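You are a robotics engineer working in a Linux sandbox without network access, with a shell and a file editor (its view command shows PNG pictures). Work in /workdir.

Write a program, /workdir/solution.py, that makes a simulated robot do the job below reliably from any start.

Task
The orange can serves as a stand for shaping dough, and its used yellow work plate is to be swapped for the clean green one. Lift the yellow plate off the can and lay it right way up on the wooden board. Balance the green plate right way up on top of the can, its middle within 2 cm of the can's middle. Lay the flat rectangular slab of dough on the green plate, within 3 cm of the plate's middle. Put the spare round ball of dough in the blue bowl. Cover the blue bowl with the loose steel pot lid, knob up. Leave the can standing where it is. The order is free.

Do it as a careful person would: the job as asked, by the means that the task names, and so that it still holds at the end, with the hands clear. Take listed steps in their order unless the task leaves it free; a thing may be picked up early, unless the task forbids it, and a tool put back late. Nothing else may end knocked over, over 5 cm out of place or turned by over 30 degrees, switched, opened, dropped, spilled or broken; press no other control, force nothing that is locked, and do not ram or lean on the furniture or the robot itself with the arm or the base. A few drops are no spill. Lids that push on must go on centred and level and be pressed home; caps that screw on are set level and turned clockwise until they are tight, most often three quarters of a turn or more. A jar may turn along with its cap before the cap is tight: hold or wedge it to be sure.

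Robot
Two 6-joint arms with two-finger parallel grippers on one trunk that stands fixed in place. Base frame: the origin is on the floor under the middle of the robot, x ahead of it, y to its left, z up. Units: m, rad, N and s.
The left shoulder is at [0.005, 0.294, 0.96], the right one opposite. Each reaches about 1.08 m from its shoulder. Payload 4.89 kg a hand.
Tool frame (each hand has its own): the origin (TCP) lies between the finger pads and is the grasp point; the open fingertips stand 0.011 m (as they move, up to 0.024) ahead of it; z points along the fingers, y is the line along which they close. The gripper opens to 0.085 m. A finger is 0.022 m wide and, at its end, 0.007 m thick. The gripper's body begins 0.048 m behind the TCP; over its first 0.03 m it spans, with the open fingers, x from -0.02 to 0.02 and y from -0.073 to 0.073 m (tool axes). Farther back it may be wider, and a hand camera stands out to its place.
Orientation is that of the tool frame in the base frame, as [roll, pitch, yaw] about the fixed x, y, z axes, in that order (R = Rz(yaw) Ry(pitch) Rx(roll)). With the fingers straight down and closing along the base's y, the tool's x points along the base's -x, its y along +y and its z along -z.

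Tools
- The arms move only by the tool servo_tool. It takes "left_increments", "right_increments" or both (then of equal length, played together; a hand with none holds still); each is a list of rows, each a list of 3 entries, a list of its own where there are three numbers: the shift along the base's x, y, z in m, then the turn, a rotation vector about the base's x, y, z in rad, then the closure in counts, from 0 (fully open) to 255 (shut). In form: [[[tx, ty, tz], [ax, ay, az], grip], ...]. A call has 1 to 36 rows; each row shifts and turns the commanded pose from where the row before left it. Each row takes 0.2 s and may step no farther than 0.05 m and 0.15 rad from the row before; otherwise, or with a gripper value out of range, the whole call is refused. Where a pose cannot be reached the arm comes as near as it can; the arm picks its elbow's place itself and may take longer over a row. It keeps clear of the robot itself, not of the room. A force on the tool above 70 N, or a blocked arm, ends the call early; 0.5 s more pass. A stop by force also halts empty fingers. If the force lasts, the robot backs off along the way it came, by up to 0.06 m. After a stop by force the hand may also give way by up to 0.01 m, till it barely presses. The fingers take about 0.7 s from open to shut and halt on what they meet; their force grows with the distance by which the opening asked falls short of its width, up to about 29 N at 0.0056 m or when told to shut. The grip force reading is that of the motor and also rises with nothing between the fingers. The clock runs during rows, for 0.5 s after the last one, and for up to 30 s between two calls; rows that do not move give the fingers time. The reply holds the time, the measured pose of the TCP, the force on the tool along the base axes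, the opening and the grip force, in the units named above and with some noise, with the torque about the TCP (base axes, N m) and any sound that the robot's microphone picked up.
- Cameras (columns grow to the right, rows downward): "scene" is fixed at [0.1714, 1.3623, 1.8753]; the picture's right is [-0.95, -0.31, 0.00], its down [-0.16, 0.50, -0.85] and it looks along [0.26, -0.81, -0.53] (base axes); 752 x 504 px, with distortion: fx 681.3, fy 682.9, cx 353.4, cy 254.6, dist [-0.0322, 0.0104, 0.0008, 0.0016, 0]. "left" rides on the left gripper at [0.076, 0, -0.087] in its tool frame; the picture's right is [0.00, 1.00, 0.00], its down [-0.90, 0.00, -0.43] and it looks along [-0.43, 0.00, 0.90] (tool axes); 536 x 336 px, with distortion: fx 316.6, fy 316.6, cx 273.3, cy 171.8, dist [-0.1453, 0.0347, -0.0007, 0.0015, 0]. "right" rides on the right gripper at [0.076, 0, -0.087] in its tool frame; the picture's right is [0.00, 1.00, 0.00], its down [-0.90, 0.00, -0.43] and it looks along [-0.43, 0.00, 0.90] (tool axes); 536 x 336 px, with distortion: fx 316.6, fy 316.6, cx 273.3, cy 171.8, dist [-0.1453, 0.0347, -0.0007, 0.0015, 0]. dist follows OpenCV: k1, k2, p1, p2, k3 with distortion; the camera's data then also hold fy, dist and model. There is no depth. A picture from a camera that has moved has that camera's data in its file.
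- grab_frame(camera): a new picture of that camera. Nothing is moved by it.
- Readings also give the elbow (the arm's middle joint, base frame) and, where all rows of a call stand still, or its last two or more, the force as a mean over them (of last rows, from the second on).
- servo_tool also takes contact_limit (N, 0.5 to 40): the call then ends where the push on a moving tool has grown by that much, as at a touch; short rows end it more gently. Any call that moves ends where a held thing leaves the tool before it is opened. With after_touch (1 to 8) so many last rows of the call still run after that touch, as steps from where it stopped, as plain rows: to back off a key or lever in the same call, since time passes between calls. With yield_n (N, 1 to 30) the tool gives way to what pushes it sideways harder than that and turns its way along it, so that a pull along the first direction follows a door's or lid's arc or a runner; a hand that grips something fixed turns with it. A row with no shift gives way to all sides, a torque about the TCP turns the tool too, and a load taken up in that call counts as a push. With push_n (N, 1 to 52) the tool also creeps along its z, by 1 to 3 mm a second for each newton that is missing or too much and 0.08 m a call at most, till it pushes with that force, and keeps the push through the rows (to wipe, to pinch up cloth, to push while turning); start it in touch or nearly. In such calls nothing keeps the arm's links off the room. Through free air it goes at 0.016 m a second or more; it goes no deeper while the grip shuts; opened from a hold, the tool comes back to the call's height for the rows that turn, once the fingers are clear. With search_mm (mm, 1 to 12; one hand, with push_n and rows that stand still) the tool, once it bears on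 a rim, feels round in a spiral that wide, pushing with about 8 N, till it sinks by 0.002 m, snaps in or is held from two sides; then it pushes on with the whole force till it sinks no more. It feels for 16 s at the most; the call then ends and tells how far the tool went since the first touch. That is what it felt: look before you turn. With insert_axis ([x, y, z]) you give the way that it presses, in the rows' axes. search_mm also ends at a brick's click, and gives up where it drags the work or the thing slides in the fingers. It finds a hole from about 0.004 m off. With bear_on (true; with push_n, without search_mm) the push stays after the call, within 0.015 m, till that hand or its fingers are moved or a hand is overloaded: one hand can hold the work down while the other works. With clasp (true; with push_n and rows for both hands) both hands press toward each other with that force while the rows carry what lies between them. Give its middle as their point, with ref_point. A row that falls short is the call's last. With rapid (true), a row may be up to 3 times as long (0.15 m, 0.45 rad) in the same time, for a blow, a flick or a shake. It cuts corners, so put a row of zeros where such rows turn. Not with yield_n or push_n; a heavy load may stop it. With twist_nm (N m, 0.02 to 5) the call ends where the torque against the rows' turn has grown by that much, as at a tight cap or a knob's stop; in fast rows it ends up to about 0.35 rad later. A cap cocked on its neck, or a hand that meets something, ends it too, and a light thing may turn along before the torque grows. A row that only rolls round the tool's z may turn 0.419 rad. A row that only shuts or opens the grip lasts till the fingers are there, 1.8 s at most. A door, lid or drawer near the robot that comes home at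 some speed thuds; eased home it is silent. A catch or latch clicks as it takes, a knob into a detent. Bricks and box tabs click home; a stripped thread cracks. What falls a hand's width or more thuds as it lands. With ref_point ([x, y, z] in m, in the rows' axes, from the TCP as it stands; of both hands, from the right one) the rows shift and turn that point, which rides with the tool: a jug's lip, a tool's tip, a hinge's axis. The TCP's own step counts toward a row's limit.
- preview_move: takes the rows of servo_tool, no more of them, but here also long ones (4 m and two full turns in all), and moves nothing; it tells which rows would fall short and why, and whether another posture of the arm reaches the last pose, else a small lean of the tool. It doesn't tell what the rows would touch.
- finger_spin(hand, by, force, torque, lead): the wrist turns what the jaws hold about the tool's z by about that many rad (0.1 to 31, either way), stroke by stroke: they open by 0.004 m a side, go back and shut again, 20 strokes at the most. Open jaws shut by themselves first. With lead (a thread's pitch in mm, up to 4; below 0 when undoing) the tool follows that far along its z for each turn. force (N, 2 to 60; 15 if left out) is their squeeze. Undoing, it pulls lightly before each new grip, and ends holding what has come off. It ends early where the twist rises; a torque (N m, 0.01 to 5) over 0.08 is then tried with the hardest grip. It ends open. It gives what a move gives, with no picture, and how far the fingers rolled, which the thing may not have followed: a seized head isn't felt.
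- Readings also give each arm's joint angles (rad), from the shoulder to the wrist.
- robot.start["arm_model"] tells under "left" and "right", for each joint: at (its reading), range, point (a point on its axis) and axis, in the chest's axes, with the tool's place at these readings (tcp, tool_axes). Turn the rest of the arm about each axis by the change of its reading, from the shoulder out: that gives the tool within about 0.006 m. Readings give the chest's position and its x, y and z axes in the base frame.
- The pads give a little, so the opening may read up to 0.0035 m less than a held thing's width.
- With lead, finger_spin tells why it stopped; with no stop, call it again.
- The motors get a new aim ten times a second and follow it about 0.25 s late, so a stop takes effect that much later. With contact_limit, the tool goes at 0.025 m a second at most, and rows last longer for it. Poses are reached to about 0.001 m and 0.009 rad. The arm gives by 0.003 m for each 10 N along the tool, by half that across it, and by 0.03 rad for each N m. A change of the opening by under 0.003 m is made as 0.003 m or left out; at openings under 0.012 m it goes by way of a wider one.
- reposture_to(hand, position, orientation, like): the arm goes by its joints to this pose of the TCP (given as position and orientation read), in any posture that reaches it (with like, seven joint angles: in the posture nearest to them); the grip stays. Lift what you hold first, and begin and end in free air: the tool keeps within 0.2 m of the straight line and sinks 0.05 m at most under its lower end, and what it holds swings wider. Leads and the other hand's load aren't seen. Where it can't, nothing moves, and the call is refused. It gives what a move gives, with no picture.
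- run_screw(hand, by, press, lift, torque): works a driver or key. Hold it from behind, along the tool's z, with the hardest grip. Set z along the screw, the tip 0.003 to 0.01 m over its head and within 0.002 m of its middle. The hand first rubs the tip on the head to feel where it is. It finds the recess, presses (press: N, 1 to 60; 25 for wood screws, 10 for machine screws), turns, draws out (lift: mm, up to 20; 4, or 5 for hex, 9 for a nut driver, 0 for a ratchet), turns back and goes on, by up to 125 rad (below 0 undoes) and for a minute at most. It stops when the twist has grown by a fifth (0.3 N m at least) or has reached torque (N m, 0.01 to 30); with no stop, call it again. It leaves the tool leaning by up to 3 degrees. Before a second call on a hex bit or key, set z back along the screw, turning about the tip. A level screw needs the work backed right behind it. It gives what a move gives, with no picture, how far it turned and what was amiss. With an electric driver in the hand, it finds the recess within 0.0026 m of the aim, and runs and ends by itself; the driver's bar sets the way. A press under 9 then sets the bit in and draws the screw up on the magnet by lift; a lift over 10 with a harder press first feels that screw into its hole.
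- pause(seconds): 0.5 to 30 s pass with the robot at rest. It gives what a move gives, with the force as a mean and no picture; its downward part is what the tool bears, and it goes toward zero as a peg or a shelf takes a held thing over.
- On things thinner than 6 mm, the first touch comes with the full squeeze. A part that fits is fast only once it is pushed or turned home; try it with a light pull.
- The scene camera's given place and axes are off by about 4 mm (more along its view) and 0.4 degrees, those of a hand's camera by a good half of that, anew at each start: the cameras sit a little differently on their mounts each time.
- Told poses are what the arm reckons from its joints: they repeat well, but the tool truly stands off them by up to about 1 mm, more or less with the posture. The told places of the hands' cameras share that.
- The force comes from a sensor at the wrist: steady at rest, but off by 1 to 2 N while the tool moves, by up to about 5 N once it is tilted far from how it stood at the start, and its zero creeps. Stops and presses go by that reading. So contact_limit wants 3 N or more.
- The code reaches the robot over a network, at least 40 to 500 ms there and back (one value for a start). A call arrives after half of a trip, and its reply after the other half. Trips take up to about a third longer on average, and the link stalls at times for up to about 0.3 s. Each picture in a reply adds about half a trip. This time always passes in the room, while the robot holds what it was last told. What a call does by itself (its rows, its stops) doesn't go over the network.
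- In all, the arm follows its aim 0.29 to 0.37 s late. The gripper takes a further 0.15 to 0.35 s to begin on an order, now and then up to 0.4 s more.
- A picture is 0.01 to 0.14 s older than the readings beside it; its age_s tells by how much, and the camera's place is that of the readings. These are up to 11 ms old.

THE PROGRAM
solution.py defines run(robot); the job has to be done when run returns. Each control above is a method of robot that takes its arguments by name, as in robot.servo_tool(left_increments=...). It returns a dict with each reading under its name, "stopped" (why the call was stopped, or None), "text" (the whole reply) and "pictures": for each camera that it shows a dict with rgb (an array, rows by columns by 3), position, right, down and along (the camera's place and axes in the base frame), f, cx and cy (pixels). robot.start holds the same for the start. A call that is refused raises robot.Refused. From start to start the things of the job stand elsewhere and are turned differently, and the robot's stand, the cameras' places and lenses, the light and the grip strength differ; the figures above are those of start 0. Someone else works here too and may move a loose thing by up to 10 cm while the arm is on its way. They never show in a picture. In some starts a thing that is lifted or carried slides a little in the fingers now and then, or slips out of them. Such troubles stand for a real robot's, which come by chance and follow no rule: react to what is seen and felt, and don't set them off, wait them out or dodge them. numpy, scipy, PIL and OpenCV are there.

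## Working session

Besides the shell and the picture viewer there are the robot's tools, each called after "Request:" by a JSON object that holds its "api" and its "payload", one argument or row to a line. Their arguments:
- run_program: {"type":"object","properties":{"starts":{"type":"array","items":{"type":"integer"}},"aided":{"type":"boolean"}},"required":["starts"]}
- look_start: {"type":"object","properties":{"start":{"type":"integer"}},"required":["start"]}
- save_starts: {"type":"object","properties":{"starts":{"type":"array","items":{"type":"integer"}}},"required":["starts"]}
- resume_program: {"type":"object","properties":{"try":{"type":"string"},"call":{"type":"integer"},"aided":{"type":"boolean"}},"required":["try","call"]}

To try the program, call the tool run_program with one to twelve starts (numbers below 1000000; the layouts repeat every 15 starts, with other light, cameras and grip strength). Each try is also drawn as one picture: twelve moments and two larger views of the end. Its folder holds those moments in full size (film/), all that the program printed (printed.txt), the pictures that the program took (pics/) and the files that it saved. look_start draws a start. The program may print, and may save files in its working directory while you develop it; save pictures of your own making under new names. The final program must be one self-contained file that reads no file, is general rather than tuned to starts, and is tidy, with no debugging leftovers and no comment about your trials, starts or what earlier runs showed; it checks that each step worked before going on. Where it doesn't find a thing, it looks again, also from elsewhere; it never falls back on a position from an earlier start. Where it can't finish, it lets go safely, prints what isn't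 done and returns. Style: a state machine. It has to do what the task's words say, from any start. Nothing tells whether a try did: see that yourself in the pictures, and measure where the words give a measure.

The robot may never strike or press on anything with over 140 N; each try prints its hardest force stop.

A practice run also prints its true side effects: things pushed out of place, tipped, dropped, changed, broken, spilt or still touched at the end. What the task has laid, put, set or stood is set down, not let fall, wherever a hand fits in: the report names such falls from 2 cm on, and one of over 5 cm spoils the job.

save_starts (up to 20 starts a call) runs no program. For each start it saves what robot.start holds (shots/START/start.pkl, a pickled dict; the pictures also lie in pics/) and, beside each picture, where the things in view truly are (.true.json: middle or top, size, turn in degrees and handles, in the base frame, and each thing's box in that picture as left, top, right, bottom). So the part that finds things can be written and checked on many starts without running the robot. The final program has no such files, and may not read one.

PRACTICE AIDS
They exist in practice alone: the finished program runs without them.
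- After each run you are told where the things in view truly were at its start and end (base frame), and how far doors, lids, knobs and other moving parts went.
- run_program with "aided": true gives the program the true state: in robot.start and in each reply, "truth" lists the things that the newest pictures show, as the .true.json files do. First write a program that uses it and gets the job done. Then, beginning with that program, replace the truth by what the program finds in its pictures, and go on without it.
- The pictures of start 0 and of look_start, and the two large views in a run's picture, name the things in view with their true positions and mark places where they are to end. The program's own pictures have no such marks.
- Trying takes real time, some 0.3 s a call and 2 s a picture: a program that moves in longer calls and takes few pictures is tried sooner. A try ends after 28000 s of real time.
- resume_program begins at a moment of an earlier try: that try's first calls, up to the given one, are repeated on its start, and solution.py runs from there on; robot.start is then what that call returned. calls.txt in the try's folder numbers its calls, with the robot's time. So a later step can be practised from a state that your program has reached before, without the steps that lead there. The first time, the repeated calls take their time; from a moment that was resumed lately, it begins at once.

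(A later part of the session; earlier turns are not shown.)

View /workdir/runs/004_start3/film.png

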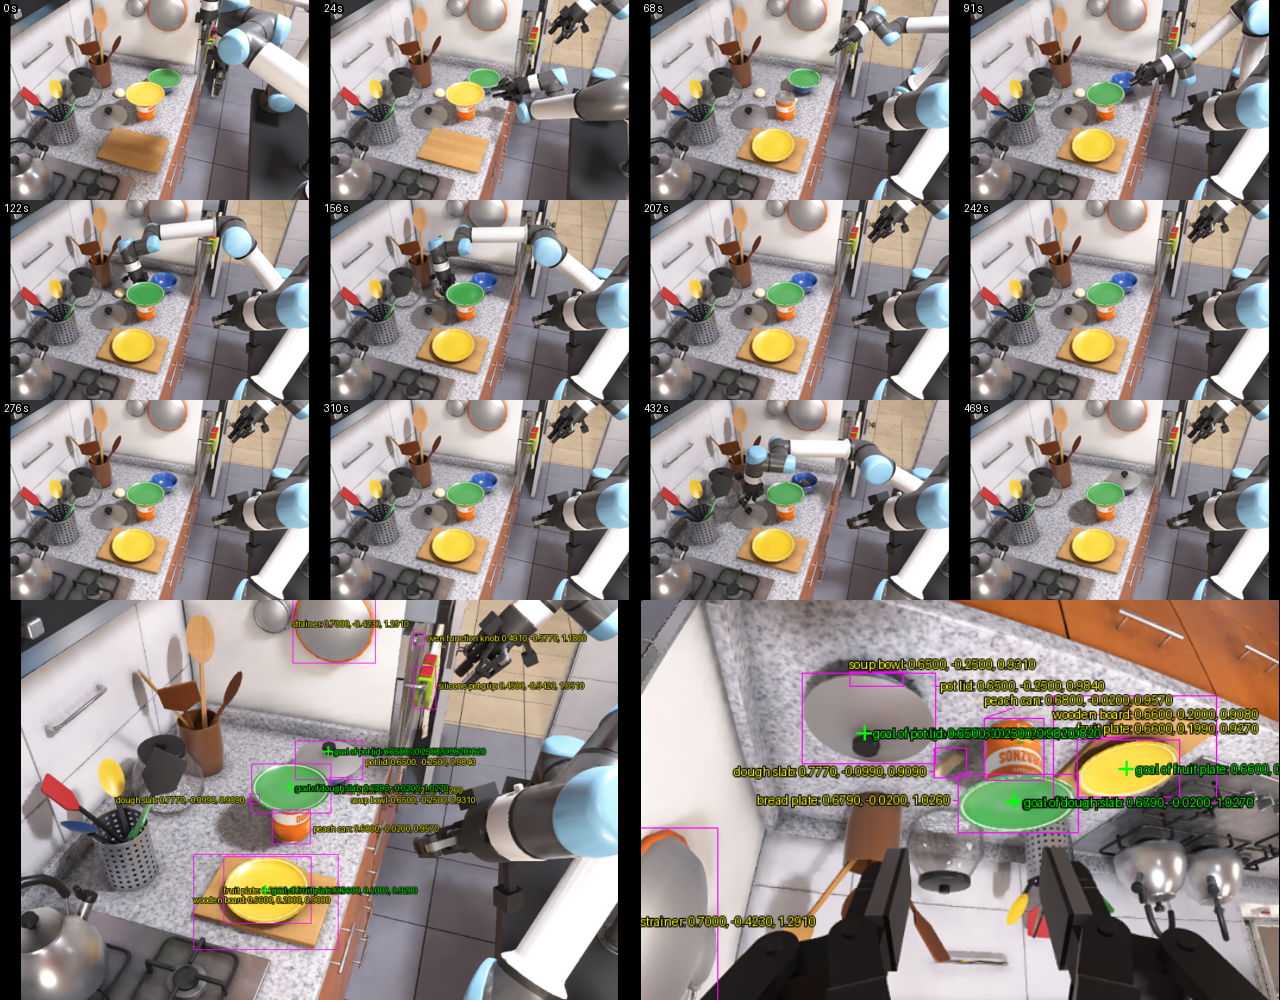

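```bash
cd /workdir; ls -la --time-style=full-iso runs/004_start0 | grep -v shot_0[0-9][1-9] | head -20; stat -c '%y %n' solution.py /tmp/f1.txt runs/004_start*/printed.txt; sed -n 25,48p runs/004_start0/calls.txt | cut -c1-160; cat dev/base.py | head -50
```

```text
total 40568
drwxr-xr-x 4 agent agent    4096 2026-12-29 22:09:51.430616859 +0000 .
drwxr-xr-x 7 agent agent    4096 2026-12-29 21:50:33.214568007 +0000 ..
-rw-r--r-- 1 agent agent    4974 1970-01-01 00:00:00.000000000 +0000 calls.txt
drwxr-xr-x 2 agent agent    4096 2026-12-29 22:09:51.374616857 +0000 film
-rw-r--r-- 1 agent agent 1808003 1970-01-01 00:00:00.000000000 +0000 film.png
drwxr-xr-x 2 agent agent   12288 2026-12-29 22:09:12.422984353 +0000 pics
-rw-r--r-- 1 agent agent   13082 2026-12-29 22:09:12.472854899 +0000 printed.txt
-rw-r--r-- 1 agent agent  294318 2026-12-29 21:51:37.300726971 +0000 shot_010.pkl
-rw-r--r-- 1 agent agent  334354 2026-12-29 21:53:37.505419168 +0000 shot_020.pkl
-rw-r--r-- 1 agent agent  649268 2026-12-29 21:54:57.723078764 +0000 shot_030.pkl
-rw-r--r-- 1 agent agent  249685 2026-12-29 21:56:49.485210163 +0000 shot_040.pkl
-rw-r--r-- 1 agent agent  229370 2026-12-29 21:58:19.941162412 +0000 shot_050.pkl
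-rw-r--r-- 1 agent agent  299337 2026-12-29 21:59:59.326318588 +0000 shot_060.pkl
-rw-r--r-- 1 agent agent  649319 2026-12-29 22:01:14.374844766 +0000 shot_070.pkl
-rw-r--r-- 1 agent agent  254138 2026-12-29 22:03:20.931982237 +0000 shot_080.pkl
-rw-r--r-- 1 agent agent  237064 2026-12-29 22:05:07.443783890 +0000 shot_090.pkl
-rw-r--r-- 1 agent agent  332769 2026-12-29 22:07:02.978343587 +0000 shot_100.pkl
-rw-r--r-- 1 agent agent  255065 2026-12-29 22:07:18.234702399 +0000 shot_101.pkl
-rw-r--r-- 1 agent agent  338604 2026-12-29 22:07:18.840855653 +0000 shot_102.pkl
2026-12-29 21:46:39.267098541 +0000 solution.py
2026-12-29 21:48:52.562563762 +0000 /tmp/f1.txt
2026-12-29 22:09:12.472854899 +0000 runs/004_start0/printed.txt
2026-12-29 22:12:36.407293264 +0000 runs/004_start1/printed.txt
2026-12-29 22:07:38.824948586 +0000 runs/004_start3/printed.txt
25 61.3 s servo_tool
26 63.0 s servo_tool
27 63.1 s grab_frame
28 66.1 s servo_tool
29 66.2 s grab_frame
30 68.4 s servo_tool
31 70.0 s servo_tool
32 70.1 s grab_frame
33 79.5 s servo_tool
34 79.7 s grab_frame
35 79.8 s grab_frame
36 82.2 s servo_tool
37 83.8 s servo_tool
38 86.0 s servo_tool
39 86.0 s grab_frame
40 86.2 s grab_frame
41 93.8 s servo_tool
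42 94.0 s grab_frame
43 101.1 s servo_tool
44 101.2 s grab_frame
45 104.2 s servo_tool
46 104.3 s grab_frame
47 106.5 s servo_tool
48 106.6 s grab_frame
import numpy as np, cv2, pickle
from scipy.spatial.transform import Rotation as Rot
def unit(v):
    v=np.asarray(v,float); return v/np.linalg.norm(v)
def side_R(az,pitch,sign):
    u=np.array([np.cos(az),np.sin(az),0]); up=np.array([0,0,1.])
    z=np.cos(pitch)*u-np.sin(pitch)*up; y=sign*(np.sin(pitch)*u+np.cos(pitch)*up)
    return np.column_stack([np.cross(y,z),y,z])
def down_R(az=0,lean=0,roll=0):
    R0=np.array([[-1,0,0],[0,1,0],[0,0,-1.]])
    return Rot.from_euler('z',az).as_matrix()@Rot.from_euler('y',-lean).as_matrix()@R0@Rot.from_euler('z',roll).as_matrix()
class B:
    def __init__(s,robot):
        s.r=robot; s.last=robot.start; s.g={'left':0,'right':0}; s.T={}; s.n=0; s.upd(robot.start)
    def upd(s,r):
        s.last=dict(s.last,**r)
        for t in r.get('truth',[]) or []:
            s.T[t['name']]=t
        return r
    def pose(s,h):
        return np.array(s.last[h+'_position']),Rot.from_euler('xyz',s.last[h+'_orientation']).as_matrix()
    def rows(s,h,p,R,step=0.04,turn=0.12,g=None):
        p0,R0=s.pose(h); R=R0 if R is None else R
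        d=np.asarray(p)-p0; w=Rot.from_matrix(R@R0.T).as_rotvec()
        n=int(max(1,np.ceil(np.linalg.norm(d)/step),np.ceil(np.linalg.norm(w)/turn)))
        if g is not None: s.g[h]=g
        return [[(d/n).tolist(),(w/n).tolist(),s.g[h]]]*n
    def go(s,h,p,R=None,step=0.04,turn=0.12,g=None,wait=0,**k):
        rows=s.rows(h,p,R,step,turn,g); rows=rows+[[[0,0,0],[0,0,0],s.g[h]]]*wait
        for i in range(0,len(rows),36):
            r=s.upd(s.r.servo_tool(**{h+'_increments':rows[i:i+36]},**k))
        s.show(h,r,p); return r
    def grip(s,h,g,n=1):
        s.g[h]=g
        r=s.upd(s.r.servo_tool(**{h+'_increments':[[[0,0,0],[0,0,0],g]]*n})); s.show(h,r); return r
    def show(s,h,r,p=None):
        print(h,'t',r['time'],'p',r[h+'_position'],'want',None if p is None else np.round(p,4),'F',r[h+'_wrist_force'],'M',r[h+'_torque'],'w',r[h+'_grip_width'],'ff',r[h+'_finger_force'],'stop',r['stopped'],'pics',list(r.get('pictures',{})))
    def snap(s,cam,name=None):
        r=s.upd(s.r.grab_frame(camera=cam))
        s.n+=1
        pickle.dump(r,open(f'snap_{name or s.n}.pkl','wb'))
        return r
    def tell(s,*names):
        for n in names:
            t=s.T.get(n); print('   ',n,t and {k:t[k] for k in t if k not in('name','box','size')})
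```

```bash
cd /workdir && ls && wc -l dev/*.py && cat dev/a_head.py
```

```text
build.sh
dev
fake.py
fk.sh
geo.py
mont.py
ovl.py
pics
runs
shots
solution.py
start0
tmp1.py
tmp2.py
tmp3.py
tmp4.py
tmp5.py
tmp6.py
tmp7.py
tmp8.py
truth.py
view
   97 dev/a_head.py
  254 dev/b_kin.py
   45 dev/base.py
  323 dev/c_plan.py
   33 dev/d_truth.py
   72 dev/e_rig.py
   26 dev/ex1.py
   51 dev/ex2.py
  320 dev/f_task.py
 1221 total
"""Swap the plate on the can, lay the slab on it, put the ball in the bowl and cover it.

A state machine looks, picks the next unfinished step, plans it against a model of the
room, carries it out with guarded moves and checks the outcome in new pictures.
"""
from dataclasses import dataclass, replace
from functools import reduce
from heapq import heappop, heappush
from itertools import product

import cv2
import numpy as np
from scipy.ndimage import minimum_filter1d
from scipy.optimize import least_squares
from scipy.spatial.transform import Rotation, Slerp

UP = np.array([0.0, 0.0, 1.0])
HANDS = ("left", "right")

# Sizes of the things (m).
PLATE_R, PLATE_H, PLATE_FOOT_R = 0.090, 0.023, 0.043
CAN_R, CAN_H = 0.045, 0.115
BOWL_R, BOWL_H, BOWL_FOOT_R = 0.069, 0.061, 0.035
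LID_R, LID_H, KNOB_R, KNOB_H = 0.089, 0.045, 0.017, 0.011
BOARD = np.array([0.26, 0.18, 0.016])
SLAB = np.array([0.08, 0.05, 0.018])
BALL_R, BALL_H = 0.025, 0.035
PLATES = ("yellow", "green")

# The gripper and its camera, in the tool frame.
FULL_OPEN = 0.0853
CAMERA_AT = np.array([0.076, 0.0, -0.087])
CAMERA_AXES = np.array([[0.0, 1.0, 0.0], [-0.9035, 0.0, -0.4286], [-0.4286, 0.0, 0.9035]])


def unit(v):
    v = np.asarray(v, float)
    return v / np.maximum(np.linalg.norm(v, axis=-1, keepdims=True), 1e-12)


def dot(a, b):
    return np.einsum("...i,...i->...", a, b)


def turn(rotvec):
    return Rotation.from_rotvec(rotvec).as_matrix()


def heading(angle):
    """Horizontal unit vector(s) at an angle from the base's x."""
    angle = np.asarray(angle, float)
    return np.stack([np.cos(angle), np.sin(angle), np.zeros_like(angle)], -1)


def tool_frame(closing, pointing):
    """Tool orientation(s) with the fingers along `pointing`, closing along `closing`."""
    z = unit(pointing)
    y = unit(closing - dot(closing, z)[..., None] * z)
    return np.stack([np.cross(y, z), y, z], -1)


def righting(axis):
    """The smallest rotation that brings an axis upright."""
    swing = np.cross(axis, UP)
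    return turn(unit(swing) * np.arctan2(np.linalg.norm(swing), axis[2]))


def flat_distance(a, b):
    return float(np.hypot(a[0] - b[0], a[1] - b[1]))


@dataclass
class Thing:
    """A thing's pose: the middle of its underside and its own axes."""
    name: str
    p: np.ndarray
    R: np.ndarray

    def at(self, height):
        return self.p + height * self.R[:, 2]

    @property
    def tilt(self):
        return float(np.arccos(np.clip(self.R[2, 2], -1, 1)))

    @property
    def yaw(self):
        return float(np.arctan2(self.R[1, 0], self.R[0, 0]))


@dataclass
class Room:
    """The counter's height, the x of its front edge and the y of the side wall."""
    top: float
    front: float
    wall: float
```

```bash
cd /workdir && cat dev/b_kin.py
```

```text
# ---------------------------------------------------------------- arms and clearance

def fingertip(width):
    """How far the fingertips stand ahead of the TCP at an opening."""
    return np.sqrt(0.0575 ** 2 - (width / 2 - 0.0055) ** 2) - 0.0331


def hand_spheres(width):
    """Spheres (x, y, z, r) that cover the fingers and then the rest of the hand."""
    half, tip = width / 2, fingertip(width)
    swing = np.arccos((half - 0.0055) / 0.0575) - np.radians(50)
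    knuckle = np.array([0.0306 + 0.0317 * np.cos(swing - 0.12), -0.083 + 0.0317 * np.sin(swing - 0.12)])
    joint = np.array([half + 0.0257, tip - 0.0505])
    pads = [(x, s * (half + 0.0035), tip - back, 0.0035) for s in (1, -1)
            for x in (-0.008, 0.0, 0.008) for back in (0.003, 0.012, 0.022)]
    links = [(half + 0.009, tip - 0.035, 0.007), (half + 0.014, tip - 0.045, 0.009),
             (*joint, 0.008), (*(joint + knuckle) / 2, 0.008), (*knuckle, 0.010)]
    body = [(x, s * y, z, r) for s in (1, -1) for x in (-0.011, 0.011) for y, z, r in links]
    body += [(0, y, -0.068, 0.021) for y in (-0.022, 0, 0.022)]
    body += [(0, 0, z, 0.042) for z in (-0.11, -0.14, -0.17, -0.205, -0.242, -0.27)]
    body += [(-0.043, y, z, 0.019) for y in (-0.012, 0.012) for z in (-0.09, -0.11)]
    body += [(0.083, y, -0.102, 0.022) for y in (-0.012, 0.012)] + [(0.055, 0, -0.115, 0.012)]
    return np.array(pads), np.array(body)


UPPER_ARM = 5    # spheres on the upper arm


class Arm:
    """Closed-form kinematics of one arm in its elbow-up posture, for batches of poses."""

    def __init__(self, hand, model, chest):
        point, axis = np.array(model["point"]), np.array(model["axis"])
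        self.hand = hand
        self.side = 1 if hand == "left" else -1
        self.base = point[0] + chest
        self.limits = np.delete(np.array(model["range"]), 2, axis=0)
        across = unit(axis[1])

        def in_plane(v):
            return float(np.linalg.norm(v - (v @ across) * across))

        self.upper = in_plane(point[3] - point[1])
        self.fore = in_plane(point[4] - point[3])
        self.offset = abs((point[5] - point[0]) @ across)
        self.wrist = float((point[6] - point[5]) @ unit(axis[5]) * self.side)
        self.tool = float((model["tcp"] - point[5]) @ np.array(model["tool_axes"][2]))

    def joints(self, p, R):
        """Joint angles for TCP poses, and how much reach (m) each has to spare."""
        x, z = R[..., 0], R[..., 2]
        d = p - self.tool * z - self.base
        span = np.maximum(np.hypot(d[..., 0], d[..., 1]), self.offset + 1e-6)
        azimuth = np.arctan2(d[..., 1], d[..., 0]) + self.side * np.arcsin(self.offset / span)
        out, across = heading(azimuth), heading(azimuth + np.pi / 2)
        pitch = np.arctan2(-z[..., 2], dot(z, out))
        link = np.sin(pitch)[..., None] * out + np.cos(pitch)[..., None] * UP
        d = d - self.wrist * link
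        ahead, high = dot(d, out), d[..., 2]
        reach = np.hypot(ahead, high)
        elbow = np.arccos(np.clip((reach ** 2 - self.upper ** 2 - self.fore ** 2)
                                  / (2 * self.upper * self.fore), -1, 1))
        shoulder = np.arctan2(ahead, high) - np.arctan2(self.fore * np.sin(elbow),
                                                        self.upper + self.fore * np.cos(elbow))
        q = np.stack([-self.side * azimuth, shoulder, elbow, shoulder + elbow - pitch + np.pi / 2,
                      np.arccos(np.clip(-self.side * dot(z, across), -1, 1)),
                      np.arctan2(self.side * dot(z, np.cross(link, x)), -dot(link, x))], -1)
        return q, self.upper + self.fore - reach

    def chain(self, q):
        """Elbow and wrist in the arm's plane, the wrist's link, and the plane's inward normal."""
        azimuth = -self.side * q[..., 0]
        out = heading(azimuth)

        def leaning(angle):
            return np.sin(angle)[..., None] * out + np.cos(angle)[..., None] * UP

        elbow = self.base + self.upper * leaning(q[..., 1])
        wrist = elbow + self.fore * leaning(q[..., 1] + q[..., 2])
        link = leaning(q[..., 1] + q[..., 2] - q[..., 3] + np.pi / 2)
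        return elbow, wrist, link, -self.side * heading(azimuth + np.pi / 2)

    def pose(self, q):
        _, wrist, link, inward = self.chain(q)
        bend, roll = q[..., 4:5], q[..., 5:6]
        z = np.sin(bend) * self.side * np.cross(link, inward) + np.cos(bend) * inward
        x = -np.cos(roll) * link + self.side * np.sin(roll) * np.cross(z, link)
        p = wrist + self.offset * inward + self.wrist * link + self.tool * z
        return p, np.stack([x, np.cross(z, x), z], -1)

    def hull(self, p, R, width):
        """Spheres (x, y, z, r) that cover the whole arm and hand at one pose."""
        centres, radii = self.spheres(self.joints(p, R)[0])
        hand = hand_spheres(width)[1]
        return np.vstack([np.column_stack([centres, radii]), np.column_stack([p + hand[:, :3] @ R.T, hand[:, 3]])])

    def spheres(self, q):
        """Centres and radii of spheres on the upper arm, elbow, forearm and wrist."""
        elbow, wrist, link, inward = self.chain(q)
        bend = wrist + self.offset * inward
        parts = [(self.base + t * (elbow - self.base) + 0.138 * inward, 0.062) for t in np.linspace(0, 1, UPPER_ARM)]
        parts += [(elbow + t * inward, 0.06) for t in (0.02, 0.08)]
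        parts += [(elbow + t * (wrist - elbow) + 0.007 * inward, 0.042) for t in np.linspace(0.12, 1, 10)]
        parts += [(wrist + t * inward, 0.043) for t in (-0.015, 0.05, 0.09)]
        parts += [(bend + t * link, 0.043) for t in (-0.02, 0.015, 0.055)]
        return np.stack([c for c, _ in parts], -2), np.array([r for _, r in parts])

    def ease(self, q, spare):
        """Above zero where a posture is clear of stretch, joint limits and a straight wrist."""
        to_limit = np.minimum(q - self.limits[:, 0], self.limits[:, 1] - q).min(-1) - 0.07
        return np.minimum.reduce([3 * (spare - 0.005), 0.3 * to_limit, 0.2 * (np.sin(q[..., 4]) - 0.35)])


def box_distance(points, low, high):
    sides = [np.maximum(a - points[..., k], points[..., k] - b) for k, (a, b) in enumerate(zip(low, high))]
    return np.sqrt(sum(np.maximum(side, 0) ** 2 for side in sides)) + np.minimum(reduce(np.maximum, sides), 0)


def line_distance(points, corners):
    """Distance from points to a polyline."""
    squared = np.inf
    for a, b in zip(corners, corners[1:]):
        offset, span = points - np.asarray(a), np.subtract(b, a)
        offset -= np.clip(offset @ span / (span @ span), 0, 1)[..., None] * span
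        squared = np.minimum(squared, dot(offset, offset))
    return np.sqrt(squared)


def sphere_distance(points, centres, radii):
    squared = (dot(points, points)[..., None] - 2 * points @ np.swapaxes(centres, -1, -2)
               + dot(centres, centres)[..., None, :])
    return (np.sqrt(np.maximum(squared, 0)) - radii).min(-1)


PROFILES = {  # polylines (radius, height) of turned shapes, and half their wall
    "plate": ([(0, 0.003), (PLATE_FOOT_R, 0.003), (PLATE_R - 0.002, PLATE_H - 0.002)], 0.0025),
    "bowl": ([(0, 0.003), (BOWL_FOOT_R, 0.003), (0.05, 0.014), (0.059, 0.031), (BOWL_R - 0.002, BOWL_H - 0.003)], 0.003),
    "lid": ([(LID_R - 0.002, 0.002), (0, 0.021), (0, 0.04), (KNOB_R - 0.004, 0.04)], 0.004),
}


def thing_distance(thing, points):
    local = (points - thing.p) @ thing.R
    if thing.name in ("board", "slab"):
        size = BOARD if thing.name == "board" else SLAB
        return box_distance(local, size * [-0.5, -0.5, 0], size * [0.5, 0.5, 1])
    section = np.stack([np.hypot(local[..., 0], local[..., 1]), local[..., 2]], -1)
    if thing.name == "can":
        return box_distance(section, (-CAN_R, 0), (CAN_R, CAN_H))
    if thing.name == "ball":
        core = BALL_R + 0.003 - BALL_H / 2
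        return box_distance(section, (-core, BALL_H / 2), (core, BALL_H / 2)) - BALL_H / 2
    line, wall = PROFILES["plate" if thing.name in PLATES else thing.name]
    return line_distance(section, line) - wall


def thing_spheres(name):
    """Spheres that cover a carried thing, in its own frame."""
    def ring(radius, height, r, n):
        return [(*(radius * heading(a)[:2]), height, r) for a in np.arange(n) * 2 * np.pi / n]

    if name in PLATES:
        return np.array(ring(PLATE_R - 0.004, PLATE_H - 0.004, 0.004, 28) + ring(0.064, 0.012, 0.004, 16)
                        + ring(PLATE_FOOT_R - 0.004, 0.004, 0.004, 10))
    if name == "lid":
        return np.array(ring(LID_R - 0.004, 0.004, 0.004, 28) + ring(0.05, 0.012, 0.004, 12))
    if name == "slab":
        return np.array([(x, y, 0.009, 0.009) for x in np.linspace(-0.032, 0.032, 5) for y in (-0.017, 0.017)])
    return np.array(ring(BALL_R - BALL_H / 2, BALL_H / 2, BALL_H / 2, 4))


# Fixed furniture and clutter as boxes (low, high), measured from the corner in which the
# counter's front edge meets the side wall.
FAR = 3.0
COUNTER = ((0, -FAR, -FAR), (FAR, FAR, 0))
FITTINGS = (
    ((-0.045, -FAR, -FAR), (0.01, FAR, -0.05)),     # cupboard handles
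    ((-0.005, -FAR, -FAR), (FAR, 0, FAR)),          # side wall and oven tower
    ((0.02, -FAR, -FAR), (FAR, 0.022, 0.05)),       # upstand
    ((-0.085, -FAR, -0.1), (0, -0.03, 0.33)),       # oven handle and what hangs on it
    ((0.095, -FAR, 0.24), (0.44, 0.05, 0.55)),      # strainers
    ((0.485, 0.10, 0.19), (FAR, 0.80, 0.42)),       # utensils at the back
    ((0.58, -FAR, -FAR), (FAR, FAR, FAR)),          # back wall
    ((0.10, 0.79, -FAR), (FAR, FAR, 0.012)),        # hob
    ((0.10, 0.825, -FAR), (FAR, FAR, 0.05)),        # pan supports
    ((0.33, 0.80, -FAR), (FAR, FAR, 0.32)),         # kettles
    ((0.10, -FAR, 0.66), (FAR, FAR, FAR)),          # wall cupboards and hood
)
CLUTTER = (  # a radius and the line that it is swept along
    (0.085, (0.507, 0.416, 0.04), (0.507, 0.416, 0.06)),        # jar
    (0.056, (0.507, 0.416, 0.06), (0.507, 0.416, 0.14)),
    (0.056, (0.493, 0.250, 0.0), (0.493, 0.250, 0.13)),         # pot of wooden spoons
    (0.030, (0.45, 0.24, 0.16), (0.388, 0.232, 0.272)),
    (0.010, (0.486, 0.422, 0.328), (0.416, 0.374, 0.338), (0.43, 0.336, 0.272), (0.48, 0.29, 0.17)),
    (0.062, (0.478, 0.665, 0.0), (0.478, 0.665, 0.115)),        # caddy and its spatulas
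    (0.006, (0.44, 0.601, 0.231), (0.416, 0.571, 0.286), (0.353, 0.561, 0.257), (0.377, 0.582, 0.197),
     (0.417, 0.608, 0.193), (0.47, 0.655, 0.13)),
    (0.010, (0.44, 0.665, 0.15), (0.369, 0.677, 0.252), (0.359, 0.739, 0.237), (0.44, 0.70, 0.15)),
)
TRUNK = (((-0.3, -0.7, 0), (0.19, 0.7, 0.80)), ((-0.3, -0.1, 0), (0.03, 0.1, 1.8)))


class Space:
    """What one arm has to keep clear of: the room, the things and the other arm."""

    def __init__(self, arm, room, things, other):
        self.arm, self.room, self.things, self.other = arm, room, list(things), other
        self.corner = np.array([room.front, room.wall, room.top])

    def without(self, *names):
        return Space(self.arm, self.room, [t for t in self.things if t.name not in names], self.other)

    def distance(self, points, exempt=0, touch=()):
        """Distance from points (..., n, 3) to the nearest fitting or thing.

        The first `exempt` points ignore what is named in `touch`, which may include "counter".
        """
        local = points - self.corner
        fixed = [box_distance(local, low, high) for low, high in FITTINGS]
        fixed += [line_distance(local, line) - radius for radius, *line in CLUTTER]
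        named = {thing.name: thing_distance(thing, points) for thing in self.things}
        named["counter"] = box_distance(local, *COUNTER)
        for name in named.keys() & set(touch):
            named[name][..., :exempt] = FAR
        return np.minimum.reduce(fixed + list(named.values()))

    def robot_distance(self, points):
        d = np.minimum(*(box_distance(points, low, high) for low, high in TRUNK))
        return np.minimum(d, sphere_distance(points, self.other[:, :3], self.other[:, 3]) - 0.02)

    def clearance(self, p, R, width, load=None, touch=()):
        """The least gap (m) at each pose; below zero where it collides or is out of reach.

        `load` holds spheres of a carried thing in the tool frame. The finger pads and the
        load may touch what is named in `touch`.
        """
        q, spare = self.arm.joints(p, R)
        gap = self.arm.ease(q, spare)
        live = gap > 0
        p, R, q = p[live], R[live], q[live]
        pads, body = hand_spheres(width)
        if load is not None:
            pads = np.vstack([pads, load])
        hand = np.vstack([pads, body])
        links, link_radii = self.arm.spheres(q)
        points = np.concatenate([p[:, None] + hand[:, :3] @ R.transpose(0, 2, 1), links[:, ::-1]], 1)
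        radii = np.concatenate([hand[:, 3], link_radii[::-1] + 0.008])
        moving, outer = slice(0, -UPPER_ARM - 2, 2), slice(0, len(hand), 2)
        gaps = [self.distance(points, len(pads), touch) - radii,
                self.robot_distance(points[:, moving]) - radii[moving],
                sphere_distance(points[:, outer], links[:, :3], link_radii[:3]) - radii[outer] - 0.018]
        gap[live] = np.minimum.reduce([gap[live]] + [g.min(-1) for g in gaps])
        return gap
```

```bash
cd /workdir && cat dev/c_plan.py
```

```text
# ---------------------------------------------------------------- grasps, placements, routes

RIM_SLOPE = np.radians(22.5)    # the tool's pitch at which a pinched plate hangs level
RIM_MID = PLATE_H - 0.0012      # height of the middle of the rim's edge
STANDOFF = 0.05                 # length of the guarded approach
GOOD_GAP = 0.012                # more clearance than this earns nothing
LEAST_GAP = 0.0015


@dataclass
class Poses:
    """A batch of candidate tool poses with their cost (in metres of clearance)."""
    p: np.ndarray
    R: np.ndarray
    cost: np.ndarray
    style: np.ndarray   # candidates of one style hold the thing in the same way
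    width: np.ndarray   # opening with which the fingers come or go

    def __getitem__(self, index):
        return Poses(*(field[index] for field in (self.p, self.R, self.cost, self.style, self.width)))


def grid(*axes):
    """All combinations of the axes, and an index that ignores the first of them."""
    mesh = [m.ravel() for m in np.meshgrid(*axes, indexing="ij")]
    return *mesh, np.arange(len(mesh[0])) % (len(mesh[0]) // len(axes[0]))


def rim_grasps(plate):
    """Pinches of a plate's rim, along its slope or, near the counter, more steeply."""
    around, steeper, flip, depth, style = grid(np.radians(np.arange(0, 360, 5)), np.radians([0, 5, 10, 15]),
                                               [1, -1], [0.024, 0.021, 0.018])
    inward, normal = heading(around) @ plate.R.T, plate.R[:, 2]
    pitch = (RIM_SLOPE + steeper)[:, None]
    pointing = np.cos(pitch) * inward - np.sin(pitch) * normal
    above = np.sin(pitch) * inward + np.cos(pitch) * normal
    width = np.where(steeper > 0.1, 0.018, 0.026)
    p = (plate.at(RIM_MID) - PLATE_R * inward + (depth - fingertip(0.005))[:, None] * pointing
         + np.where(steeper > 0.1, 0.0045, 0.0005)[:, None] * above)
    cost = 0.04 * steeper + 1.0 * (0.024 - depth)
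    return Poses(p, tool_frame(flip[:, None] * above, pointing), cost, style, width)


def leaning_frames(normal, closing, lean, roll):
    """Tool frames that point down the normal, leant about the closing line and rolled along it."""
    lean, roll = lean[:, None], roll[:, None]
    pointing = -np.cos(lean) * normal + np.sin(lean) * np.cross(closing, normal)
    return tool_frame(closing, np.cos(roll) * pointing + np.sin(roll) * closing)


LEANS = np.radians(np.arange(-60, 61, 7.5))


def slab_grasps(slab):
    """Pinches across the slab's width or, where there is no room for that, its length."""
    half_turn, lengthwise, lean, roll, shift, spare, style = grid(
        [0, np.pi], [0, 1], LEANS, np.radians([-8, -4, 0, 4, 8]), [-1, -0.5, 0, 0.5, 1], [0.011, 0.02])
    closing = heading(half_turn + np.pi / 2 * (1 - lengthwise)) @ slab.R.T
    normal = slab.R[:, 2]
    R = leaning_frames(normal, closing, lean, roll)
    size = np.where(lengthwise, SLAB[0], SLAB[1])
    width = np.minimum(size + spare, FULL_OPEN)
    shift = shift * np.where(lengthwise, 0.008, 0.022)
    height = 0.003 + 0.011 * np.abs(np.sin(lean)) + (size / 2 + 0.008) * np.abs(np.sin(roll))
    contact = slab.p + shift[:, None] * np.cross(closing, normal) + (height + 0.005 * np.cos(lean))[:, None] * normal
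    p = contact - (fingertip(size) - 0.005)[:, None] * R[..., 2]
    cost = (0.012 * lengthwise + 0.004 * lean ** 2 + 0.04 * np.abs(roll) + 0.2 * np.abs(shift)
            + 0.15 * (0.02 - spare))
    return Poses(p, R, cost, style, width)[(lengthwise == 0) | ((roll == 0) & (spare > 0.015))]


def ball_grasps(ball):
    around, lean, roll, style = grid(np.radians(np.arange(0, 360, 10)), LEANS, np.radians([-8, 0, 8]))
    R = leaning_frames(UP, heading(around), lean, roll)
    depth = 0.011 - 0.02 * np.abs(np.sin(roll))
    p = ball.at(BALL_H / 2) - (fingertip(2 * BALL_R) - depth)[:, None] * R[..., 2]
    return Poses(p, R, 0.004 * lean ** 2 + 0.04 * np.abs(roll), style, np.full(len(p), 0.072))


def knob_grasps(lid):
    around, lean, style = grid(np.radians(np.arange(0, 360, 10)), LEANS[2:-2])
    R = leaning_frames(lid.R[:, 2], heading(around) @ lid.R.T, lean, 0 * lean)
    p = lid.at(LID_H - KNOB_H / 2) - (fingertip(2 * KNOB_R) - 0.009) * R[..., 2]
    return Poses(p, R, 0.006 * lean ** 2, style, np.full(len(p), 0.055))


def grasps(thing):
    makers = {"slab": slab_grasps, "ball": ball_grasps, "lid": knob_grasps}
    return makers.get(thing.name, rim_grasps)(thing)


def relative(thing, p, R):
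    """A thing's pose in the frame of a tool at (p, R)."""
    return Thing(thing.name, (thing.p - p) @ R, R.T @ thing.R)


def absolute(held, p, R):
    return Thing(held.name, p + R @ held.p, R @ held.R)


def expected_hold(thing, p, R):
    """The pose that a thing takes in the tool once the pads have squared it up."""
    held = relative(thing, p, R)
    normal = held.R[:, 2]
    if thing.name in PLATES:
        flip = np.sign(normal[1])
        square = np.array([0, flip * np.cos(RIM_SLOPE), -np.sin(RIM_SLOPE)])
        pivot = held.at(RIM_MID) + PLATE_R * unit(normal[2] * normal - UP)
    else:
        square = unit(normal * [1, 0, 1])
        pivot = held.at(SLAB[2] / 2)
    swing = turn(np.cross(normal, square))
    return Thing(thing.name, pivot * [1, 0, 1] + swing @ (held.p - pivot), swing @ held.R)


def load_spheres(held):
    spheres = thing_spheres(held.name)
    spheres[:, :3] = held.p + spheres[:, :3] @ held.R.T
    return spheres


def held_width(held):
    if held.name == "slab":
        return float(SLAB[np.argmax(np.abs(held.R[1]))])
    return {"ball": 2 * BALL_R - 0.003, "lid": 2 * KNOB_R}.get(held.name, 0.005)


def placements(held, spots):
    """Tool poses that set the held thing on one of the spots, given as rows (x, y, z, cost)."""
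    spots = np.asarray(spots, float)
    around = np.radians(np.arange(0, 360, 7.5))
    if held.name == "ball":
        around, spot, lean, roll, _ = grid(around[::2], range(len(spots)), LEANS[2:-2], np.radians([-24, -12, 0, 12, 24]))
        R = leaning_frames(UP, heading(around), lean, roll)
        p = spots[spot, :3] + (BALL_H / 2 + 0.01 * np.abs(np.sin(roll)))[:, None] * UP - R @ held.at(BALL_H / 2)
        cost, width = 0.002 * lean ** 2 + 0.01 * np.abs(roll), held_width(held) + 0.009
    else:
        dips = np.radians([0, 3, 6, 10]) if held.name in PLATES else [0.0]
        around, spot, dip, _ = grid(around, range(len(spots)), dips)
        level = righting(held.R[:, 2])
        hinge = unit(np.cross(UP, level[:, 2]))
        R = turn(around[:, None] * UP) @ turn(dip[:, None] * hinge) @ level
        p = spots[spot, :3] + (PLATE_FOOT_R * np.sin(dip))[:, None] * UP - R @ held.p
        cost = 0.06 * dip
        width = min(held_width(held) + (0.008 if held.name in PLATES else 0.014), FULL_OPEN)
    return Poses(p, R, cost + spots[spot, 3], spot, np.full(len(p), width))


def merit(gap, cost):
    return np.where(gap > LEAST_GAP, np.minimum(gap, GOOD_GAP) + 0.02 * np.minimum(gap, 0.05) - cost, -np.inf)


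def way_out(name, p, R):
    """Where the tool waits before it takes a thing, and where it goes after letting go."""
    back = -R[..., 2]
    return p + STANDOFF * (unit(back - 0.05 * UP) if name in PLATES else back)


def rate_grasps(space, thing, options):
    score = np.full(len(options.p), -np.inf)
    for width in np.unique(options.width):
        index = np.flatnonzero(options.width == width)
        p, R = options.p[index], options.R[index]
        gap = space.clearance(p, R, width, touch=(thing.name,) if thing.name in PLATES else (thing.name, "counter"))
        for part in (0.5, 1.0):
            live = gap > LEAST_GAP
            waiting = p + part * (way_out(thing.name, p, R) - p)
            gap[live] = np.minimum(gap[live], space.clearance(waiting[live], R[live], width, touch=(thing.name,)))
        if thing.name in PLATES:
            live = gap > LEAST_GAP
            shut = space.clearance(p[live], R[live], 0.005, touch=(thing.name,))
            gap[live] = np.minimum(gap[live], shut + 0.003)
        score[index] = merit(gap, options.cost[index])
    return score


def rate_placements(space, held, options, support):
    p, R, width = options.p, options.R, float(options.width[0])
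    space, load = space.without(held.name), load_spheres(held)
    gap = space.clearance(p, R, width, load, touch=(support, "counter"))
    for at, carried in ((way_out(held.name, p, R), None), (p + 0.03 * UP, load)):
        live = gap > LEAST_GAP
        gap[live] = np.minimum(gap[live], space.clearance(at[live], R[live], width, carried, touch=(support,)))
    return merit(gap, options.cost)


def glide(a, b):
    """Poses on the straight line from a to b, yawing apart from tipping so that a load stays level."""
    swing = b[1] @ a[1].T
    yaw = np.arctan2(swing[1, 0] - swing[0, 1], swing[0, 0] + swing[1, 1])
    rest = Rotation.from_matrix(turn(-yaw * UP) @ swing).as_rotvec()
    steps = max(np.linalg.norm(b[0] - a[0]) / 0.006, (abs(yaw) + np.linalg.norm(rest)) / 0.03)
    t = np.linspace(0, 1, int(steps) + 2)[:, None]
    return a[0] + t * (b[0] - a[0]), turn(t * yaw * UP) @ turn(t * rest) @ a[1]


def sweep(arm, a, b):
    """Poses from a to b with every joint turning evenly."""
    qa, qb = arm.joints(*a)[0], arm.joints(*b)[0]
    steps = np.max(np.abs(qb - qa) / [0.008, 0.008, 0.012, 0.02, 0.02, 0.03])
    return arm.pose(np.linspace(qa, qb, int(steps) + 2))


JOINT_EFFORT = np.array([1, 1, 1, 0.6, 0.6, 0.3])
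MARGIN = 0.018                      # clearance kept on the way wherever there is room for it
CELL, CELL_YAW = 0.01, 0.13         # lattice on which ways out of tight places are sought
MOVES = [(*step, 0) for step in product((-1, 0, 1), repeat=3) if 0 < np.abs(step).sum() < 3] + [(0, 0, 0, 1), (0, 0, 0, -1)]


class Router:
    """Finds a clear way for one arm between two tool poses."""

    def __init__(self, space, width, load=None, touch=()):
        self.space, self.width, self.load, self.touch = space, width, load, touch
        self.narrows = np.zeros((0, 4))    # places (x, y, z, gap) at which less than the margin will do
        self.random = np.random.default_rng(0)

    def gaps(self, p, R):
        return self.space.clearance(p, R, self.width, self.load, self.touch)

    def allow(self, poses):
        p, R = map(np.array, zip(*poses))
        self.narrows = np.vstack([self.narrows, np.column_stack([p, self.gaps(p, R)])])

    def leg(self, a, b):
        if self.load is None and np.trace(a[1].T @ b[1]) < 2.9:
            return sweep(self.space.arm, a, b)
        return glide(a, b)

    def clear_count(self, p, R):
        """How many leading poses are smooth in the joints and keep their distance."""
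        jumps = np.abs(np.diff(self.space.arm.joints(p, R)[0], axis=0)).max(-1) > 0.2
        count = int(np.argmax(jumps)) + 1 if jumps.any() else len(p)
        for first in range(0, count, 20):
            part = np.arange(first, min(first + 20, count))
            away = np.linalg.norm(p[part, None] - self.narrows[:, :3], axis=-1)
            need = np.min(self.narrows[:, 3] - 0.001 + 0.25 * np.maximum(away - 0.02, 0), axis=1)
            tight = self.gaps(p[part], R[part]) < np.minimum(need, MARGIN)
            if tight.any():
                return int(part[np.argmax(tight)])
        return count

    def is_clear(self, a, b):
        p, R = self.leg(a, b)
        return self.clear_count(p, R) == len(p)

    def escape(self, pose):
        """The roomiest way from a pose up into open air, by a best-first search over shifts and yaws."""
        def poses(cells):
            cells = np.array(cells)
            return pose[0] + CELL * cells[:, :3], turn(CELL_YAW * cells[:, 3:] * UP) @ pose[1]

        start = (0, 0, 0, 0)
        own_gap = self.gaps(*poses([start]))[0]
        open_air = (self.space.room.top + 0.2 - pose[0][2]) / CELL
        came_from, queue = {start: None}, [(0.0, 0.0, own_gap, start)]
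        while queue and len(came_from) < 25000:
            batch = [heappop(queue) for _ in range(min(1 + len(came_from) // 100, 20, len(queue)))]
            fresh = {}
            for _, cost, gap, cell in batch:
                if cell[2] >= open_air and gap > MARGIN:
                    trail = [cell]
                    while came_from[trail[-1]]:
                        trail.append(came_from[trail[-1]])
                    return list(zip(*poses(trail[::-1])))
                for move in MOVES:
                    new = tuple(map(sum, zip(cell, move)))
                    if new not in came_from:
                        came_from[new] = cell
                        fresh[new] = cost, np.linalg.norm(move), gap
            for (cell, (cost, length, before)), gap in zip(fresh.items(), self.gaps(*poses([*fresh, start]))):
                if gap > min(0.003, before):
                    cost += length * (1 + (0.016 / max(gap, 0.003)) ** 3)
                    heappush(queue, (cost + 3 * max(open_air - cell[2], 0), cost, gap, cell))
        return None

    def grow(self, tree, goal):
        """Adds to a tree of routes the clear part of a leg toward a pose. Returns whether it got there."""
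        joints = self.space.arm.joints
        q = joints(*map(np.array, zip(*(route[-1] for route in tree))))[0]
        route = tree[int(np.argmin(np.abs(q - joints(*goal)[0]) @ JOINT_EFFORT))]
        p, R = self.leg(route[-1], goal)
        count = self.clear_count(p, R)
        last = count - 1 if count == len(p) else count - 4
        if last > 0:
            tree.append(route + [(p[last], R[last])])
        return count == len(p)

    def cross(self, a, b):
        """Corner poses of a way through open air, found by two random trees that grow till they meet."""
        trees, ends = ([[a]], [[b]]), (a, b)
        if self.grow(trees[0], b):
            return [a, b]
        for n in range(300):
            own, other, near, far = trees[n % 2], trees[1 - n % 2], ends[n % 2], ends[1 - n % 2]
            t, size = self.random.random(), len(own)
            p = near[0] + t * (far[0] - near[0]) + self.random.normal([-0.04, 0, 0.03], [0.06, 0.06, 0.04])
            yaw = self.random.normal(0, 1.5 * n / 100)
            self.grow(own, (p, turn(yaw * UP) @ (near if t < 0.5 else far)[1]))
            if len(own) > size and self.grow(other, own[-1][-1]):
                log('    rrt', n)  # DEV
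                return trees[0][-1] + trees[1][-1][-2::-1]
        return None

    def find(self, a, b):
        """The legs of a way from a to b, each as dense poses, or None."""
        self.allow([a, b])
        route = [a, b]
        if not self.is_clear(a, b):
            out = self.escape(a)
            back = out and self.escape(b)
            middle = back and self.cross(out[-1], back[-1])
            if not middle:
                return None
            self.allow(out + back)
            route = out[:-1] + middle + back[-2::-1]
        legs = []
        while len(route) > 1:
            skip = next((k for k in range(len(route) - 1, 1, -1) if self.is_clear(route[0], route[k])), 1)
            legs.append(self.leg(route[0], route[skip]))
            route = route[skip:]
        return legs
```

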